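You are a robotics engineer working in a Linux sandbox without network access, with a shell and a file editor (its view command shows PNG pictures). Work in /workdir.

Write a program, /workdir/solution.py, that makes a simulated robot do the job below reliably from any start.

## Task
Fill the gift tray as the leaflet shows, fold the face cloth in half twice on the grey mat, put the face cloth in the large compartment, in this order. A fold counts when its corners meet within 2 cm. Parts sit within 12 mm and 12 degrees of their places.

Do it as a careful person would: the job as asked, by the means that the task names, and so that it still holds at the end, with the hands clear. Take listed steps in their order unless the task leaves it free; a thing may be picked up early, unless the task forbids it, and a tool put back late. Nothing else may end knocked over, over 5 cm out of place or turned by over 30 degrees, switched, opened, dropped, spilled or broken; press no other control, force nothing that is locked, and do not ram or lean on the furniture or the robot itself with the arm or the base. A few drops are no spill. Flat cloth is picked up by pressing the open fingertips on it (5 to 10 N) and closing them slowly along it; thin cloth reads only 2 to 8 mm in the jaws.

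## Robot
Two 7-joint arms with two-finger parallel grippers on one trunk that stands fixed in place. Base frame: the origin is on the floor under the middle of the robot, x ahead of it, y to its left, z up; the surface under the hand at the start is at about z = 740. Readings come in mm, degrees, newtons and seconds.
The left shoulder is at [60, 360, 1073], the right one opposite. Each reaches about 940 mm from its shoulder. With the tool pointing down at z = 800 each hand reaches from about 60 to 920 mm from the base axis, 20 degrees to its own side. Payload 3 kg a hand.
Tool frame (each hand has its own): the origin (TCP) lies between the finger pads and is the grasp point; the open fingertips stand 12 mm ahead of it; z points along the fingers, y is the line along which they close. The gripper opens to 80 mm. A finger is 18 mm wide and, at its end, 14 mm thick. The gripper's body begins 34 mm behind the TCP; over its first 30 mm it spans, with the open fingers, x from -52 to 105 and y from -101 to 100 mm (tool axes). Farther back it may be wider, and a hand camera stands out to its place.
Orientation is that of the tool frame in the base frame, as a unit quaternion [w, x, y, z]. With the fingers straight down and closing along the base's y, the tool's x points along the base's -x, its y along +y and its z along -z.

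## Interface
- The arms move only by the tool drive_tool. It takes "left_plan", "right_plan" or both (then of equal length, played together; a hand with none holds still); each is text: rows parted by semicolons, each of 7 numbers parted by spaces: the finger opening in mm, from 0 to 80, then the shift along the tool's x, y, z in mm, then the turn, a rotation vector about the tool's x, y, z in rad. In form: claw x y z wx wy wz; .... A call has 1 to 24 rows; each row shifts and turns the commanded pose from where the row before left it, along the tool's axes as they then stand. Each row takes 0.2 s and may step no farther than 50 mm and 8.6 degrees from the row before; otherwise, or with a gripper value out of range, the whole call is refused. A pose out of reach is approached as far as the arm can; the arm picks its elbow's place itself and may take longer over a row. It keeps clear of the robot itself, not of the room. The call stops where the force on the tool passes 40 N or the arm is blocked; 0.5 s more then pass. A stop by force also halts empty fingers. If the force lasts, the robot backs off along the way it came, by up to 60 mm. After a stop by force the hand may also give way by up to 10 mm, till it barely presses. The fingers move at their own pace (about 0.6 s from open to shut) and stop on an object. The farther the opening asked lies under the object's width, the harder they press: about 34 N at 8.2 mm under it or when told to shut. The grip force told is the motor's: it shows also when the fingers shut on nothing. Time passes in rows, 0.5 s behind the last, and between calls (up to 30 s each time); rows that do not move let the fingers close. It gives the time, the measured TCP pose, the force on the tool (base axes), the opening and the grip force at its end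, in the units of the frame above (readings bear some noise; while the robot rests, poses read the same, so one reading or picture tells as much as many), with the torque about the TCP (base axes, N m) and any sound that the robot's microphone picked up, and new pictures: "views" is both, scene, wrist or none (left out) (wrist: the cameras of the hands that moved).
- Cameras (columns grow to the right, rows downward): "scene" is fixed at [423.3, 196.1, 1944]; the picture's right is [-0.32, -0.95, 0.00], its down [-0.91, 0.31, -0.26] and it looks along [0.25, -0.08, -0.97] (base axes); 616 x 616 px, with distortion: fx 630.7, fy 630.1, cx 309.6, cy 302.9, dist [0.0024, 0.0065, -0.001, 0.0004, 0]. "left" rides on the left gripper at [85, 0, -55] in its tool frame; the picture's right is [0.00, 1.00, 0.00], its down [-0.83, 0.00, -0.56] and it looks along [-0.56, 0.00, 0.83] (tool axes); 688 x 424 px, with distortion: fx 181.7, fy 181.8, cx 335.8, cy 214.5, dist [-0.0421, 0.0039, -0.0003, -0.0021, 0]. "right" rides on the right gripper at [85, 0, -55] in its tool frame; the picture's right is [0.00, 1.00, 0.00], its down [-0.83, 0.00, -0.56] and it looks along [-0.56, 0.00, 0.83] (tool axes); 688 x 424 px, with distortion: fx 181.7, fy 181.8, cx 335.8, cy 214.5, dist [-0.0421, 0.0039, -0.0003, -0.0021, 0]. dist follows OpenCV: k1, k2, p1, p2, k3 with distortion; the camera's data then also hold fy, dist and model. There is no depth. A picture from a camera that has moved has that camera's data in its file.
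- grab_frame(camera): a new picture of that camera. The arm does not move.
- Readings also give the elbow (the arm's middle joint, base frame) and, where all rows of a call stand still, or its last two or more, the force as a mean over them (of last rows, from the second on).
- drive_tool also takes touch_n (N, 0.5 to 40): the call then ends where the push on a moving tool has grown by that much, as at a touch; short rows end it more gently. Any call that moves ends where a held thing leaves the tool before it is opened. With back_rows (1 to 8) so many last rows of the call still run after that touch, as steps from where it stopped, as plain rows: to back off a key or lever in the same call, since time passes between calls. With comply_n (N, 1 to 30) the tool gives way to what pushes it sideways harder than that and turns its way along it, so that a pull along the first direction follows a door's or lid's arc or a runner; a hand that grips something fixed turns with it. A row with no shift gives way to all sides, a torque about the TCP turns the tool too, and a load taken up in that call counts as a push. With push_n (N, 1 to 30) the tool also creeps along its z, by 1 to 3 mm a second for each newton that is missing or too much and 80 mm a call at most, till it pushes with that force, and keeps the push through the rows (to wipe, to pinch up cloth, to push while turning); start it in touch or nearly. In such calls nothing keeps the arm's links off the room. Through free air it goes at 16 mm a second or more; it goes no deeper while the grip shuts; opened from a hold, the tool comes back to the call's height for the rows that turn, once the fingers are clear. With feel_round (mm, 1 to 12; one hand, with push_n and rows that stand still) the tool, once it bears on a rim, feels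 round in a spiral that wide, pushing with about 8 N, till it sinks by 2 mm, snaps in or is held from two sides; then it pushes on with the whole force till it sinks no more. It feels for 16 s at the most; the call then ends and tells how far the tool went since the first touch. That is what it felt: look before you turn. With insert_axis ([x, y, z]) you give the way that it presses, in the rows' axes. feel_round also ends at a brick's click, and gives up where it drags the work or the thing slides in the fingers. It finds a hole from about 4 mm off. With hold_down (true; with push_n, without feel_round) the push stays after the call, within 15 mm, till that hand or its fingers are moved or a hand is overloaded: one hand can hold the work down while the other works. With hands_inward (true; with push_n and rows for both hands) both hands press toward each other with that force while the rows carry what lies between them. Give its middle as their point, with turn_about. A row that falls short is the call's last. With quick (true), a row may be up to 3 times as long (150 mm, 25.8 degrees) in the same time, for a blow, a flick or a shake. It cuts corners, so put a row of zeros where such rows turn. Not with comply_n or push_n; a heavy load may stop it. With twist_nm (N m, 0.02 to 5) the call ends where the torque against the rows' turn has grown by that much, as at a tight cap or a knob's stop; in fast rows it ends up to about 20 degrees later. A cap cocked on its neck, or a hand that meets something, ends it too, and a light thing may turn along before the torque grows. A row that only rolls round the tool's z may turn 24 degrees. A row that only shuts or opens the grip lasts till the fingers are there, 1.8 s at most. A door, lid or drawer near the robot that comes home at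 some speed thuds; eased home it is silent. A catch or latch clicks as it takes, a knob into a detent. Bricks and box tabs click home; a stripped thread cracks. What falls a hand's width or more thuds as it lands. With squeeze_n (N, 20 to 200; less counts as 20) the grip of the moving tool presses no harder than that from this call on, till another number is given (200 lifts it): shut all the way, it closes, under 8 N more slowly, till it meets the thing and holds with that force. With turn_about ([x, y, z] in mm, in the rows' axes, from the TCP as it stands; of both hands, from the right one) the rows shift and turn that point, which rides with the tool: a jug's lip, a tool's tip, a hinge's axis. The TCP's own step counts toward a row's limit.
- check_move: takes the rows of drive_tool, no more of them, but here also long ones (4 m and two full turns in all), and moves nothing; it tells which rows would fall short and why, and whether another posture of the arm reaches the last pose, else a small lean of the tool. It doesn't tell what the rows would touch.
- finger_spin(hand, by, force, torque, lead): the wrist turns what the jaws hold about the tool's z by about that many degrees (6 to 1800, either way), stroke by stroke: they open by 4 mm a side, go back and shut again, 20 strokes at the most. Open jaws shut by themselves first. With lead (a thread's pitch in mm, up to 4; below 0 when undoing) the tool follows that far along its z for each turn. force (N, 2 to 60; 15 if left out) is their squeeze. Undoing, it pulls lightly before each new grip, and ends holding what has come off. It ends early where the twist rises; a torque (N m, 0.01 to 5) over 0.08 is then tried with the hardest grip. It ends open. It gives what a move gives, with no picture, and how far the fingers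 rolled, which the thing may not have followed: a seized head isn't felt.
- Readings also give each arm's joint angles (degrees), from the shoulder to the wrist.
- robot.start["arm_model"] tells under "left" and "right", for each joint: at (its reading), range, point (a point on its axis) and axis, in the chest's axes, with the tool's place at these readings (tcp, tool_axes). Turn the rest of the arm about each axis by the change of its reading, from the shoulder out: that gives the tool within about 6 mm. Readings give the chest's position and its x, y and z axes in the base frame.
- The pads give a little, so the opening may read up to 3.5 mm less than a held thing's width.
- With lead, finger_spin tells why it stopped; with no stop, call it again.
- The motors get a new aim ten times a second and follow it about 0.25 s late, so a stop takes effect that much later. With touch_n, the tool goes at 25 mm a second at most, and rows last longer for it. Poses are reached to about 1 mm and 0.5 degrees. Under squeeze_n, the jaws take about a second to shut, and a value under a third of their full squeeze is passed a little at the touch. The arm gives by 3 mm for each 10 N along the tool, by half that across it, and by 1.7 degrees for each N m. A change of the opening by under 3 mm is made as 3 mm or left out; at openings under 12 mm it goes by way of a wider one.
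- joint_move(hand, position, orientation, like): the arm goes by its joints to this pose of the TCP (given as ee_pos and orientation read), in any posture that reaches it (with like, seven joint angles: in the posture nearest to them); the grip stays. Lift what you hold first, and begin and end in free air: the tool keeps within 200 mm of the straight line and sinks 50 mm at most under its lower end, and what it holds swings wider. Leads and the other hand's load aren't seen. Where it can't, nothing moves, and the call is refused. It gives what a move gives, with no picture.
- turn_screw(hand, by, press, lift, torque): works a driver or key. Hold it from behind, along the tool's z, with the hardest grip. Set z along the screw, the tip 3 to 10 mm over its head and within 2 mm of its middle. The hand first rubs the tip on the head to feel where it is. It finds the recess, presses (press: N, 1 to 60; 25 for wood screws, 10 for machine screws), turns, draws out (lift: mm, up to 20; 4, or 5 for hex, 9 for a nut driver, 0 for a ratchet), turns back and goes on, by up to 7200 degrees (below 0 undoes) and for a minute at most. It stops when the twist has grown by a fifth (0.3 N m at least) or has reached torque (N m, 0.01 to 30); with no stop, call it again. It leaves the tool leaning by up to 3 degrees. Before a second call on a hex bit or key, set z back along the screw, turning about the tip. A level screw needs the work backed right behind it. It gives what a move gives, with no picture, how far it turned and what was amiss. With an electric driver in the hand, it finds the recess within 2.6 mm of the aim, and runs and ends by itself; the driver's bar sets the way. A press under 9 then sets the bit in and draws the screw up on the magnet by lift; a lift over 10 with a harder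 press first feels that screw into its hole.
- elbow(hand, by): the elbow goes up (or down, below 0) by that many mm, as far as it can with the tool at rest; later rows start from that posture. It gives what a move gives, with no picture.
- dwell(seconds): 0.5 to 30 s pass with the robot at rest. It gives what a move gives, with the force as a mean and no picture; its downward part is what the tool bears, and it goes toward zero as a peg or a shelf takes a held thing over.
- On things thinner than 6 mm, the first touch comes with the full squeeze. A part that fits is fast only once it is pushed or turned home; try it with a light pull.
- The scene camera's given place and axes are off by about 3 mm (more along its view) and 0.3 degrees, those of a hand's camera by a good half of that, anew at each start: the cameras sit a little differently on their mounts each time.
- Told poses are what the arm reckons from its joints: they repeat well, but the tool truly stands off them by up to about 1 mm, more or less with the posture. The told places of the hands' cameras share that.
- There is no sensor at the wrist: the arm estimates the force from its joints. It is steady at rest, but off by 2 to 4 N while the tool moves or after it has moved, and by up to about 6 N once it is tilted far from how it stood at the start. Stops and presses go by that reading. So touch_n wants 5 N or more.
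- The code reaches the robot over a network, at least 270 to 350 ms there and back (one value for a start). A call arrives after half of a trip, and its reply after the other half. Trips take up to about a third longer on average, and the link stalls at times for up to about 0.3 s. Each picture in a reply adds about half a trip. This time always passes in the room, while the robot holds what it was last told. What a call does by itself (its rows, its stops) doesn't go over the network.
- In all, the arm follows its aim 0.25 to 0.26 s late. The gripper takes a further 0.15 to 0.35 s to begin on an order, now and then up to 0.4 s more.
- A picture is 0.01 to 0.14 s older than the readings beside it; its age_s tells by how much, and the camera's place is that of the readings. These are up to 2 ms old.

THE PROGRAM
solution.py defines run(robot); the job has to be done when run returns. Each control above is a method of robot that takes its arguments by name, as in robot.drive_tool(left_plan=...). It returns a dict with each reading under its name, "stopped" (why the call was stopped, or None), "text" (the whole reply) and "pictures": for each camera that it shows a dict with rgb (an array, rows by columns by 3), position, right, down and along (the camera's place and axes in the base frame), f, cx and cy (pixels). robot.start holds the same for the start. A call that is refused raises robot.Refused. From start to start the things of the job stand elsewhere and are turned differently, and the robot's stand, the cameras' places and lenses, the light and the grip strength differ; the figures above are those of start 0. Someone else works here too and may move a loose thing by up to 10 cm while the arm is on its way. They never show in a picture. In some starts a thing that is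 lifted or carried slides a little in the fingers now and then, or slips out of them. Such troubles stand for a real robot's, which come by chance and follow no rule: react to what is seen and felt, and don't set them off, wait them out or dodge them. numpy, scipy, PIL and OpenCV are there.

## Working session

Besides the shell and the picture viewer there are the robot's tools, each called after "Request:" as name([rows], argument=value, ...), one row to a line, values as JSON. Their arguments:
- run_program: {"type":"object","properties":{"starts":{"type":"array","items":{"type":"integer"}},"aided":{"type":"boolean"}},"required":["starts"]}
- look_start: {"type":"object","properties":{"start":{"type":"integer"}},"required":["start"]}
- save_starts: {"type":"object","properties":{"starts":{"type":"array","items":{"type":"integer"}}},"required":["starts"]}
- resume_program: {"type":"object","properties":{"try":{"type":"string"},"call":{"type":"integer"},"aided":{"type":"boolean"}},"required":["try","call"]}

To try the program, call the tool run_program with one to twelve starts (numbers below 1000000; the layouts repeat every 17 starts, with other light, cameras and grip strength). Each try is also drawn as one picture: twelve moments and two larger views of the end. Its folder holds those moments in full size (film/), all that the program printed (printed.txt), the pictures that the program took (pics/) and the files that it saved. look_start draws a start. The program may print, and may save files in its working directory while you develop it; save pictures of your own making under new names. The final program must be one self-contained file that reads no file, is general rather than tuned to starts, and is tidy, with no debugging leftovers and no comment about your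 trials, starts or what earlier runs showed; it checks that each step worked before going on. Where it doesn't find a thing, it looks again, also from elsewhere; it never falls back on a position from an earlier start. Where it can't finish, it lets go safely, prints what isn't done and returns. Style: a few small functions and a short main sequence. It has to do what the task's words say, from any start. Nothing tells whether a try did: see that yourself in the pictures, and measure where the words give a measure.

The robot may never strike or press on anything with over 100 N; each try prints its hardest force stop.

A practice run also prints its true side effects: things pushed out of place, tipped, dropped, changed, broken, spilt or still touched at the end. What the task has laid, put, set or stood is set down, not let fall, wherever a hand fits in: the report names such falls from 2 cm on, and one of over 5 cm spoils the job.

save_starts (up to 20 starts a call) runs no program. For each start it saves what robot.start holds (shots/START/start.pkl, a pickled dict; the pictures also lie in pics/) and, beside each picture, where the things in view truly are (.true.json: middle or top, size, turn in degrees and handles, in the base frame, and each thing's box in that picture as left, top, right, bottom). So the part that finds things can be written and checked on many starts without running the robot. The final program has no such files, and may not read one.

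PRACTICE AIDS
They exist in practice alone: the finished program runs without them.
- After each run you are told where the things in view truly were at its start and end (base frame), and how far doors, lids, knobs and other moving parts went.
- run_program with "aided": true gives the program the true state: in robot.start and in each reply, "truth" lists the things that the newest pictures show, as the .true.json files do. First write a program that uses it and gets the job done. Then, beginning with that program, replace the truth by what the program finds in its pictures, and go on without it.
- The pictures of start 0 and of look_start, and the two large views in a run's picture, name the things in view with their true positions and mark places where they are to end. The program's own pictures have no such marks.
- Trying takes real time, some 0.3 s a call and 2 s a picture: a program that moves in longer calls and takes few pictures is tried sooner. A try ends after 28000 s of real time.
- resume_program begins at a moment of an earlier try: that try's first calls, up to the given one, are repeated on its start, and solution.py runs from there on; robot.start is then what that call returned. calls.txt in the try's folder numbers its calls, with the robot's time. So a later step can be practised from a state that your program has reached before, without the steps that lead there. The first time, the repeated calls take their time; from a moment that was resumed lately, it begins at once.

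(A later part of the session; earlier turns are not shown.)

```bash
cd /workdir; cat src/d_cloth.py
```

```text
# ---------------------------------------------------------------- seeing the cloth

CLOTH = 268.0
COMPARTMENT = vec(-47, 0, -8)  # the middle of its floor in the tray
DIAGONALS = np.array([(-1, -1), (1, -1), (1, 1), (-1, 1)])
Corner = namedtuple("Corner", "flaw pos inward")
Bite = namedtuple("Bite", "edge inward yaw")


def turned(v, degrees):
    return v @ turn("z", degrees).as_matrix()[:2, :2].T


def cloth_views(bot, middle):
    """Four views from around a point of the mat."""
    views = []
    for x in sorted((-90, 90), key=lambda x: abs(middle[0] + x - bot.pos("right")[0])):
        bot.travel({hand: (vec(middle + vec(x, 110 * side), 1010), down(-90 * side, (0, -10 * side)), 80)
                    for hand, side in SIDE.items()})
        views += [bot.look(hand) for hand in SIDE]
    return views


def cloth_outline(views, middle, z=MAT_TOP + 4):
    """The cloth's outline, anticlockwise in steps of 2 mm, and how far the views differ along it."""
    places = middle + grid(np.arange(-280, 281), np.arange(-450, 451))
    votes = np.array([view.sample(view.mask("green"), raised(places, z)) for view in views])
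    in_any = np.any(votes > 0, axis=0)
    in_all = cv2.medianBlur(np.uint8(in_any & ~np.any(votes == 0, axis=0)), 5)
    contour = max(contours(in_all), key=cv2.contourArea, default=[])
    if len(contour) < 200:
        raise Failed("the face cloth was not found")
    cells = contour[:, 0, ::-1]
    length = np.cumsum(norm(cells - np.roll(cells, 4, axis=0))) / 4
    cells = cells[np.searchsorted(length, np.arange(0, length[-1], 2))]
    differ = cv2.blur(np.float32(in_any > in_all), (31, 31)) * 31
    return places[tuple(cells.T)], differ[tuple(cells.T)]


def find_cloth(bot, middle):
    try:
        return cloth_outline(cloth_views(bot, middle), middle)
    except Failed:
        return cloth_outline(survey(bot, "left") + survey(bot, "right"), middle)


def find_corners(outline, differ):
    """Tips of the outline, best first: a true corner is square, straight-edged and lies low."""
    ahead, behind = (np.array([np.roll(outline, k * way, axis=0) - outline for k in range(4, 20)]) for way in (-1, 1))
    legs = np.r_[turned(ahead, 45), turned(behind, -45)]
    inward = legs.sum(0) / norm(legs.sum(0))[:, None]
    flaws = np.mean(abs(np.sum(legs * turned(inward, 90), axis=-1)), axis=0)
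    corners = []
    for i in np.argsort(flaws):
        if flaws[i] < 11 and all(norm(outline[i] - corner.pos) > 30 for corner in corners):
            corners.append(Corner(flaws[i] + differ[i] / 4, outline[i], inward[i]))
    return sorted(corners, key=lambda corner: corner.flaw)


def share_open(outline):
    return cv2.contourArea(np.float32(outline)) / CLOTH ** 2


def oblong(outline):
    """Near right, far right, far left and near left corner of a cloth that lies about square to the robot."""
    corners = []
    for way in DIAGONALS:
        tip = outline[np.argmax(outline @ way)]
        around = (outline - tip)[norm(outline - tip) < 26] * way
        corners.append(tip + way * (np.percentile(around, 78, axis=0) - 1))
    return np.array(corners)


def exact_corner(bot, corners, index, z):
    """One of the four corners as measured from close by, and the views of it."""
    guess, way, steps = corners[index], DIAGONALS[index], np.arange(-28, 28.1, 0.5)
    cells, tips = guess + grid(steps, steps), []
    views = close_views(bot, hand_for(corners, index), vec(guess, z), z=880)
    for view in views:
        cloth = cells[cv2.medianBlur(np.uint8(view.sample(view.mask("green"), raised(cells, z)) > 0), 5) > 0]
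        if len(cloth) > 200:
            cloth = cloth[cloth @ way > np.max(cloth @ way) - 12]
            tips.append(way * np.percentile(cloth * way, 97, axis=0))
    if len(tips) < 2 or norm(np.mean(tips, axis=0) - guess) > 24:
        raise Failed("the face cloth has moved")
    return np.mean(tips, axis=0), views


def hand_for(corners, index):
    return "left" if index > 1 and corners[index][1] > 0 else "right"


def top_shortfall(views, corners, z):
    """How far the top layer's edge, a step from shade to light, lies inside the near left corner."""
    inward, depths, found = unit(corners[0] - corners[3]), np.arange(-8, 46), []
    points = corners[3] + grid(np.arange(12, 25), depths) @ np.array([turned(inward, 90), inward])
    for view in views:
        profile = np.log(view.sample(view.rgb[..., 1], raised(points, z)).mean(0))
        rise = np.nan_to_num(profile[4:] - profile[:-4])
        last = np.flatnonzero(np.r_[True, rise[1:] > 0.065])[-1]
        found.append(depths[2 + max(range(max(last - 4, 0), last + 1), key=lambda i: rise[i])])
    return np.mean(found)


def misfit(outline, depth, width):
    """How far, at most, the outline strays from a rectangle of this size."""
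    corners = oblong(outline)
    local = turned(outline - corners.mean(0), 90 - heading(corners[2:].sum(0) - corners[:2].sum(0)))
    return abs(np.max(abs(local) - vec(depth, width) / 2, axis=1)).max()


# ---------------------------------------------------------------- handling the cloth

def pinch(bot, bites, depth=36, lean=5, push=7):
    """Take each hand's bite: one finger beside the cloth's edge, the other pressed on it."""
    opening = depth + 7
    above = {hand: vec(edge + inward * (depth - opening / 2), MAT_TOP + 45) for hand, (edge, inward, _) in bites.items()}
    bot.travel({hand: (above[hand], down(bite.yaw, bite.inward * lean), opening) for hand, bite in bites.items()})
    bot.go({hand: [(above[hand] - UP * 28,)] for hand in bites}, step=4, touch_n=8)
    bot.go({hand: [()] * 5 for hand in bites}, push_n=push)
    stopped = bot.go({hand: [(bot.pos(hand) + vec(bite.inward, 0) * max(0, share - 0.1) * opening / 2, None,
                              opening * (1 - share)) for share in np.linspace(0, 1, 13)]
                      for hand, bite in bites.items()}, push_n=push, still=2)
    if stopped:
        raise Failed(stopped)
    check_hold(bot, bites)


def check_hold(bot, hands):
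    if any(bot.width(hand) < 1 for hand in hands):
        raise Failed("the face cloth is not in the fingers")


def release(bot, shifts, opening):
    """Open slowly while each hand makes its shift, then rise."""
    check_hold(bot, shifts)
    bot.go({hand: [(bot.pos(hand) + vec(shift, 0) * np.clip(share - 0.25, 0, 1), None, opening * min(share, 1))
                   for share in np.linspace(0.15, 1.25, 9)] + [(bot.pos(hand) + vec(shift, 45),)]
            for hand, shift in shifts.items()})


def put_back(bot, middle):
    """After a mishap, lower onto the mat whatever is still held of the cloth."""
    held = [hand for hand in SIDE if bot.grip[hand] == 0 and 1 < bot.width(hand) < 20]
    if held and bot.pos(held[0])[2] > MAT_TOP + 30:
        bot.park(*set(SIDE) - set(held))
        shift = middle + vec(60, 0) - np.mean([bot.pos(hand)[:2] for hand in held], axis=0)
        bot.go({hand: [(vec(bot.pos(hand)[:2] + shift, z),) for z in (max(bot.pos(hand)[2], TRAVEL), MAT_TOP + 45)]
                for hand in held}, step=25)
    bot.go({hand: [(None, None, 70), (), (over(bot.pos(hand)),)] for hand in SIDE})


def corner_bite(corner, yaw, inset):
    """The bite at a corner for a hand whose yaw looks along the edge that it takes."""
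    inward = towards(yaw + 90) * np.sign(towards(yaw + 90) @ corner.inward)
    return Bite(corner.pos + inset * corner.inward - 15 * inward, inward, yaw)


def choose_bites(outline, corners, mat, points, inset):
    """Two corners that seem to share an edge, else the best single one."""
    def feasible(hand, bite):
        grip = Pose(vec(bite.edge + 15 * bite.inward, MAT_TOP + 14), down(bite.yaw, 5 * bite.inward))
        return reachable(hand, grip, 0) and clearance(points, grip, 43) > 4

    def off_mat(bites):
        fingers = np.array([bite.edge - 20 * bite.inward for bite in bites.values()])
        return outside(fingers, placed(mat, MAT.hull)[:, :2]).max() > 0

    scored = []
    for left, right in product(corners, repeat=2):
        line = right.pos - left.pos
        if 170 < norm(line) < CLOTH + 12 and abs(heading(line) + 90) < 58:
            across = (outline - left.pos) @ turned(unit(line), 90)
            beyond = min(across.max(), -across.min())
            flaw = left.flaw + right.flaw + beyond / 8 + abs(CLOTH - norm(line)) / 20 + abs(line[0]) / 100
            scored.append((-flaw, {"left": corner_bite(left, heading(line), inset),
                                   "right": corner_bite(right, heading(-line), inset)}))
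    for corner, hand, skew in product(corners, SIDE, (45, 135, 225, 315)):
        yaw = wrap(heading(corner.inward) + skew)
        scored.append((-40 - corner.flaw - abs(yaw + 45 * SIDE[hand]) / 90, {hand: corner_bite(corner, yaw, inset)}))
    for _, bites in sorted(scored, key=lambda pair: 8 * off_mat(pair[1]) - pair[0]):
        if all(feasible(*bite) for bite in bites.items()):
            return bites
    return {}


def spread(bot, hands, middle):
    """Let the cloth hang. Two hands draw it over the table's edge onto the mat, one lays it across."""
    def path(half, *points):
        return {hand: [(vec(middle + vec(x, SIDE[hand] * half), z), down(-90 * SIDE[hand])) for x, z in points]
                for hand in hands}

    bot.reach({hand: [(bot.pos(hand) + UP * 70,)] for hand in hands}, step=20)
    half = norm(bot.pos("left") - bot.pos("right")) / 2
    if len(hands) == 2:
        bot.reach(path(half, (-60, 980), (-235, 1040)), step=35)
        if half < 112:
            bot.go(path(150, (-235, 1040)), step=2, touch_n=6)
            half = norm(bot.pos("left") - bot.pos("right")) / 2 - 1
        bot.reach(path(half, (-235, 830), (-155, 790), (72, 775), (103, 762)), step=30)
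    else:
        for half, z in ((0, 1000), (-70, 1130), (-50, 1000), (150, 790)):
            bot.reach(path(half, (-70, z)), step=35)
    release(bot, dict.fromkeys(hands, vec(20, 0)), 70)


def flatten(bot, mat, tray, middle):
    """Spread the cloth until it lies open and square about the middle, and return its corners."""
    points = np.r_[fixtures(mat, tray), placed(seat(tray, SOAP), SOAP.hull), placed(seat(tray, BALM), BALM.cap)]
    before = 0
    for _ in range(14):
        outline, differ = find_cloth(bot, middle)
        corners, tips, share = oblong(outline), find_corners(outline, differ), share_open(outline)
        if misfit(outline, CLOTH, CLOTH) < 12 and abs(abs(corners - middle) - CLOTH / 2).max() < 20:
            return np.array([exact_corner(bot, corners, index, MAT_TOP + 4)[0] for index in range(4)])
        doubled = 0.4 < share < min(0.7, before + 0.08)  # a bite at the rim would take both layers again
        before = 0 if doubled else share
        at_rim = not doubled and choose_bites(outline, tips, mat, points, 21)
        bites = at_rim or choose_bites(outline, tips, mat, points, 46)
        if not bites:
            raise Failed("the face cloth is out of reach")
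        try:
            bot.park(*set(SIDE) - set(bites))
            pinch(bot, bites, *(() if at_rim else (21, 0, 5)))
            spread(bot, bites, middle)
        except Failed as reason:
            print(f"Looking again: {reason}")
            put_back(bot, middle)
    raise Failed("the face cloth could not be spread out")


def fold(bot, bites, ends, height):
    """Carry the pinched edge along an arch to the hands' end points and let go."""
    paths = {}
    for hand, bite in bites.items():
        start, lean = bot.pos(hand), angles(hand, bot.rot(hand))[1:]
        paths[hand] = [(start + (ends[hand] - start) * s + UP * height * (1 - abs(1 - 2 * s) ** 1.35) ** (1 / 1.35),
                        down(bite.yaw, lean * (1 - s) + 3 * s * bite.inward))
                       for s in np.sin(np.linspace(0.15, np.pi / 2, 16)) ** 2]
    bot.reach(paths)
    release(bot, {hand: 32 * bite.inward for hand, bite in bites.items()}, 64)


def folded_corners(bot, middle, size, z):
    outline, _ = cloth_outline(cloth_views(bot, middle), middle, z)
    if misfit(outline, *size) > 16:
        raise Failed("the face cloth is not neatly folded")
    return oblong(outline)


def slide(bot, hand, spot, shift):
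    """Press the shut fingers on the top layer and draw it along."""
    bot.park(*set(SIDE) - {hand})
    bot.travel({hand: (spot + UP * 32, down(), 0)})
    bot.move(hand, spot + UP * 6, step=4, touch_n=6)
    bot.move(hand, push_n=6, still=3)
    bot.move(hand, bot.pos(hand) + vec(shift, 0), step=2, push_n=6, still=1)
    bot.move(hand, vec(bot.pos(hand)[:2], TRAVEL), step=20)


def match_corner(bot, flat, half, index, crease):
    """Slide the top layer until this near corner lies on the one below, as the outline and the crease tell."""
    for attempt in range(4):
        half[index], half[crease] = (exact_corner(bot, half, i, MAT_TOP + 8)[0] for i in (index, crease))
        beyond, depth = flat[index][0] - half[index][0], half[crease][0] - flat[index][0]
        shift = beyond if beyond > 6 else min(0, CLOTH + 6 - 2 * depth)
        if abs(shift) < 7 + 2 * attempt and norm(half[index] - flat[index]) < 16:
            return
        slide(bot, hand_for(half, index), vec(flat[index] - DIAGONALS[index] * (50, 28), MAT_TOP + 12), (shift, 0))
    raise Failed("the corners of the first fold do not meet")


def smooth_top(bot, corners, floor):
    """Draw the top one of the four layers out to the corners of the others."""
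    for allowed in (18, 19, 20, 20):
        corners[3], views = exact_corner(bot, corners, 3, floor + 13)
        short, inward = top_shortfall(views, corners, floor + 26), unit(corners[0] - corners[3])
        if short < allowed:
            return
        spot = corners[3] + (short + 24) * inward + 26 * turned(inward, 90)
        slide(bot, hand_for(corners, 3), vec(spot, floor + 24), -min(short - 7, 18) * inward)
    raise Failed("the corners of the second fold do not meet")


def first_fold(bot, flat):
    """Both hands lay the far corners on the near ones, a little to the left: that layer has the shorter way next."""
    inward, left = unit(flat[0] + flat[3] - flat[1] - flat[2]), unit(flat[2] - flat[1])
    bites = {"right": Bite(flat[1] + 16 * left, inward, heading(left)),
             "left": Bite(flat[2] - 16 * left, inward, heading(-left))}
    pinch(bot, bites)
    fold(bot, bites, {"right": vec(flat[0] + 25 * left - 33 * inward, MAT_TOP + 23),
                      "left": vec(flat[3] - 13 * left - 32 * inward, MAT_TOP + 23)}, 95)
    half = folded_corners(bot, flat.mean(0) + inward * CLOTH / 4, (CLOTH / 2, CLOTH), MAT_TOP + 8)
    match_corner(bot, flat, half, 3, 2)
    match_corner(bot, flat, half, 0, 1)
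    return (flat[0] + half[0]) / 2, (flat[3] + half[3]) / 2


def second_fold(bot, right, left):
    """The right hand lays both layers of the near right corner on the left one."""
    inward = unit(left - right)
    back = turned(inward, -90)
    bites = {"right": Bite(right + 50 * back, inward, heading(back))}
    bot.park("left")
    pinch(bot, bites, 42, 9)
    fold(bot, bites, {"right": vec(left + 50 * back - 38 * inward, MAT_TOP + 32)}, 85)
    corners = folded_corners(bot, left + (back - inward) * CLOTH / 4, (CLOTH / 2, CLOTH / 2), MAT_TOP + 12)
    smooth_top(bot, corners, MAT_TOP)
    if norm(corners[3] - left) > 17:
        raise Failed("the corners of the second fold do not meet")
    return corners


def take_spine(bot, corners):
    """Pinch the folded cloth lightly by its closed side, and lift that."""
    for _ in range(3):
        try:
            near, far = (exact_corner(bot, corners, index, MAT_TOP + 13)[0] for index in (0, 1))
            inward, yaw = turned(unit(far - near), 90), heading(far - near)
            pinch(bot, {"right": Bite((near + far) / 2 - 8 * inward, inward, yaw)}, 42, 9, 9)
            return bot.reach({"right": [(bot.pos("right") + vec(-10 * inward, 20),)]}, step=20)
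        except Failed as reason:
            print(f"Looking again: {reason}")
            let_go(bot, "right", 50)
            corners = folded_corners(bot, corners.mean(0), (CLOTH / 2, CLOTH / 2), MAT_TOP + 12)
    raise Failed("the folded face cloth could not be taken up")


def stow(bot, corners, tray):
    """Draw the folded cloth over the tray's wall into the large compartment."""
    take_spine(bot, corners)
    way = [placed(tray, vec(-42, y, z)) for y, z in ((135, 52), (60, 48), (-26, 38), (-46, 35))]
    bot.reach({"right": [(pos, tray.rot * down()) for pos in way]}, step=22)
    release(bot, {"right": vec(0, 12)}, 60)
    middle = placed(tray, COMPARTMENT)
    outline, _ = cloth_outline(close_views(bot, "right", middle, z=960), middle[:2], middle[2] + 12)
    within = abs(turned(outline - middle[:2], -yaw_of(tray))).max() < 94
    if not within or misfit(outline, CLOTH / 2, CLOTH / 2) > 20:
        raise Failed("the face cloth does not lie folded in the large compartment")
    smooth_top(bot, oblong(outline), middle[2])
```

```bash
cd /workdir; cat > dev/final.sh <<'EOF'
#!/bin/sh
cd /workdir && python3 - <<'PY'
import glob,ast
text="\n\n\n".join(open(f).read().strip("\n") for f in sorted(glob.glob("src/[a-e]*.py")))+"\n"
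ast.parse(text)
open("solution.py","w").write(text)
print(len(text.splitlines()),"lines; longest",max(map(len,text.splitlines())))
PY
EOF
chmod +x dev/final.sh; dev/final.sh; python3 -m pyflakes solution.py; python3 - <<'EOF'
import ast,re
src=open('/workdir/solution.py').read()
t=ast.parse(src)
names=[n.name for n in ast.walk(t) if isinstance(n,(ast.FunctionDef,ast.ClassDef))]
for n in t.body:
    if isinstance(n,ast.Assign):
        names+= [x.id for x in ast.walk(n.targets[0]) if isinstance(x,ast.Name)]
for n in names:
    if len(re.findall(r'\b'+n+r'\b',src))<2: print('unused',n)
EOF
cat dev/hook.py; cat dev/m_all.py; ls runs | tail -20; ls shots | head -50; df -h /workdir | tail -1
```

```text
1103 lines; longest 122
unused run

# ---------------- dev hook
import time as _time, pickle as _pickle
_T0 = _time.time(); TRUTH = {}; _LAST = {}; BOT = []
np.set_printoptions(precision=1, suppress=True, linewidth=250)
def _note(s):
    for x in s.get("truth") or []:
        TRUTH[x["name"].replace(" stick", "")] = x
    out = []
    for n in ("soap dish", "gift soap", "lip balm", "gift tray"):
        if n in TRUTH:
            t = TRUTH[n]; v = (t["centre"], t["yaw"], t["tilt"])
            if _LAST.get(n) != v: out.append("%s %s" % (n, str(v).replace(".0", "")))
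            _LAST[n] = v
    t = TRUTH.get("face cloth")
    if t and "own_corners" in t:
        v = np.array(t["own_corners"]).astype(int)
        if "c" not in _LAST or abs(v - _LAST["c"]).max() > 2:
            out.append("cloth %s %s %s" % (str(v.tolist()).replace(" ", ""), t["lies_open"], t["top_z"])); _LAST["c"] = v
    return " ".join(out)
class _Spy:
    def __init__(s, r):
        s.r = r; s.start = r.start; s.Refused = r.Refused; s.n = 0; print(_note(r.start))
    def grab_frame(s, **k):
        x = s.r.grab_frame(**k); s.n += 1; print(" #%d look %s %s" % (s.n, k["camera"], _note(x))); return x
    def __getattr__(s, name):
        def call(**k):
            x = getattr(s.r, name)(**k); s.n += 1
            hs = [h for h in SIDE if h + "_plan" in k or k.get("hand") == h]
            if "left_ee_pos" in x:
                print(" #%d t%.0f r%.0f" % (s.n, x["clock"], _time.time() - _T0), *["%s%s a%s F%s w%.1f j%d,%d" % (h[0], vec(x[h + "_ee_pos"]), angles(h, Rot.from_quat(np.roll(x[h + "_orientation"], -1))).round().astype(int), vec(x[h + "_contact_force"]).round().astype(int), x[h + "_grip_width"], *x[h + "_joint angles"][2:5:2]) for h in hs], name if name != "drive_tool" else "", *["SHORT " + l[55:] for l in x["text"].split("\n") if "out of reach" in l], (x["stopped"] or "")[:400 if "limit" in (x["stopped"] or "") else 90].replace("the force on the tool changed by as much as was asked; the", "touch"), _note(x))
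            return x
        return call
def _wrap(name, show):
    if name in globals():
        f = globals()[name]
        def g(*a, **k):
            t = _time.process_time(); r = f(*a, **k); print("  >", name, show(r, *a), "(%.1fs)" % (_time.process_time() - t)); return r
        globals()[name] = g
def _loc(p, views, th, *a):
    t = TRUTH.get(th.name)
    if p is None: return th.name + " None"
    return "%s %s yaw %.0f tilt %.0f" % (th.name, p.pos, yaw_of(p), tilt(p)) + (" ERR %s %.1f" % (p.pos - t.get("centre", t.get("top")), wrap(yaw_of(p) - t["yaw"], 90)) if t else "")
_wrap("locate", _loc)
#_wrap("explain", lambda r, g, *a: "%.2f n%d" % (r[0], len(g)))
_wrap("choose_grip", lambda r, h, part, pose, pts, spot: "%s %s op %s clear %.0f end %s %s" % (r[0].pos, angles(h, r[0].rot), r[2], clearance(pts, r[0], r[2]), r[3].pos, angles(h, r[3].rot)))
_run = run
def run(robot):
    import contextlib, traceback
    with open("log.txt", "w", buffering=1) as f, contextlib.redirect_stdout(f):
        try: _run(_Spy(robot))
        except Exception: print("CRASH", traceback.format_exc()[-600:])
    print("".join(l[:130].rstrip() + "\n" for l in open("log.txt") if l[0].isupper())[-900:] + "REAL %.0f" % (_time.time() - _T0))
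_wrap("ring_shift", lambda r, v, tray: "%s ERR %s" % (r, tray.pos + r - TRUTH["gift tray"]["centre"] if TRUTH and r is not None else ""))
_wrap("route", lambda r, *a: str(r.round().tolist()))
_wrap("hang", lambda r, *a: "%.1f" % r)
_wrap("set_down", lambda r, *a: "%.1f" % r)
_VIEWS = []; _NTOP = [0]
_look = Bot.look
def _lk(self, hand):
    v = _look(self, hand); _VIEWS.append(v); del _VIEWS[:-4]; return v
Bot.look = _lk
def _outl(r, _VIEWS, middle, *a):
    st = np.arange(240, -240, -1.5); pts = raised(middle + grid(st, st), 746)
    ims = [cv2.remap((np.clip(v.rgb * .9, 0, 1) * 255).astype(np.uint8), np.float32(v.pixels(pts)), None, cv2.INTER_CUBIC) for v in _VIEWS]
    im = ims[-1].copy(); im[:, :160] = ims[-2][:, :160]
    px = lambda p: (int((240 - (p[1] - middle[1])) / 1.5), int((240 - (p[0] - middle[0])) / 1.5))
    for p in r[0][::2]: cv2.circle(im, px(p), 0, (255, 255, 255))
    for c in find_corners(*r)[:6]:
        cv2.line(im, px(c.pos), px(c.pos + 20 * c.inward), (255, 255, 0)); cv2.putText(im, "%.1f" % c.flaw, px(c.pos - 25 * c.inward + vec(-5, 15)), 0, 0.35, (255, 255, 0))
    t = TRUTH.get("face cloth")
    for p in (t or {}).get("own_corners", []): cv2.circle(im, px(p), 3, (255, 0, 0), 1)
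    _NTOP[0] += 1
    cv2.imwrite("top%02d.png" % _NTOP[0], im[..., ::-1])
    _pickle.dump((r, middle, t, [(v.eye, v.matrix, np.float16(v.rgb)) for v in _VIEWS]), open("top%02d.pkl" % _NTOP[0], "wb"))
    return "top%02d rect %s" % (_NTOP[0], vec(*cv2.minAreaRect(np.float32(r[0]))))
_wrap("cloth_outline", _outl)
_wrap("choose_bites", lambda r, *a: str(r))

_ORDER = []
def _gaps(tag):
    if "own_corners" not in TRUTH.get("face cloth", {}): return ""
    C = np.array(TRUTH["face cloth"]["own_corners"])[:, :2]
    if tag == "flatten":
        _ORDER[:] = [int(np.argmax(C @ w)) for w in ((-1, 1), (1, 1), (1, -1), (-1, -1))]; return ""
    C = C[_ORDER or [0, 1, 2, 3]]; far = max(int(norm(C[i] - C[j])) for i in range(4) for j in range(i))
    rel = np.array([C[1] - C[0], C[2] - C[3]]) if far > 150 else C[1:] - C[0]
    return "\nG %s %d %s" % (tag, max(norm(rel)) if far > 150 else far, str(np.round(rel).astype(int).tolist()).replace(" ", ""))
for _n in ("flatten", "fold", "slide"): _wrap(_n, lambda r, *a, n=_n: _gaps(n) + (" by %s" % np.round(a[3]) if n == "slide" else ""))
_wrap("top_shortfall", lambda r, *a: "%.1f" % r + _gaps("short%.0f" % r))
_wrap("exact_corner", lambda r, b, c, i, z: "%d %s" % (i, r[0]))
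_wrap("misfit", lambda r, *a: "%.1f" % r)

027_start8
028_start5
029_start2
030_start2
031_start1
031_start10
031_start11
031_start2
031_start3
031_start4
031_start5
031_start9
032_start12
032_start13
032_start14
032_start15
032_start4
032_start7
032_start8
032_start9
0
1
10
11
12
13
14
15
16
2
3
4
5
6
7
8
9
/dev/vda        252G  6.3G   75G   8% /
python3.13: No module named pyflakes
```

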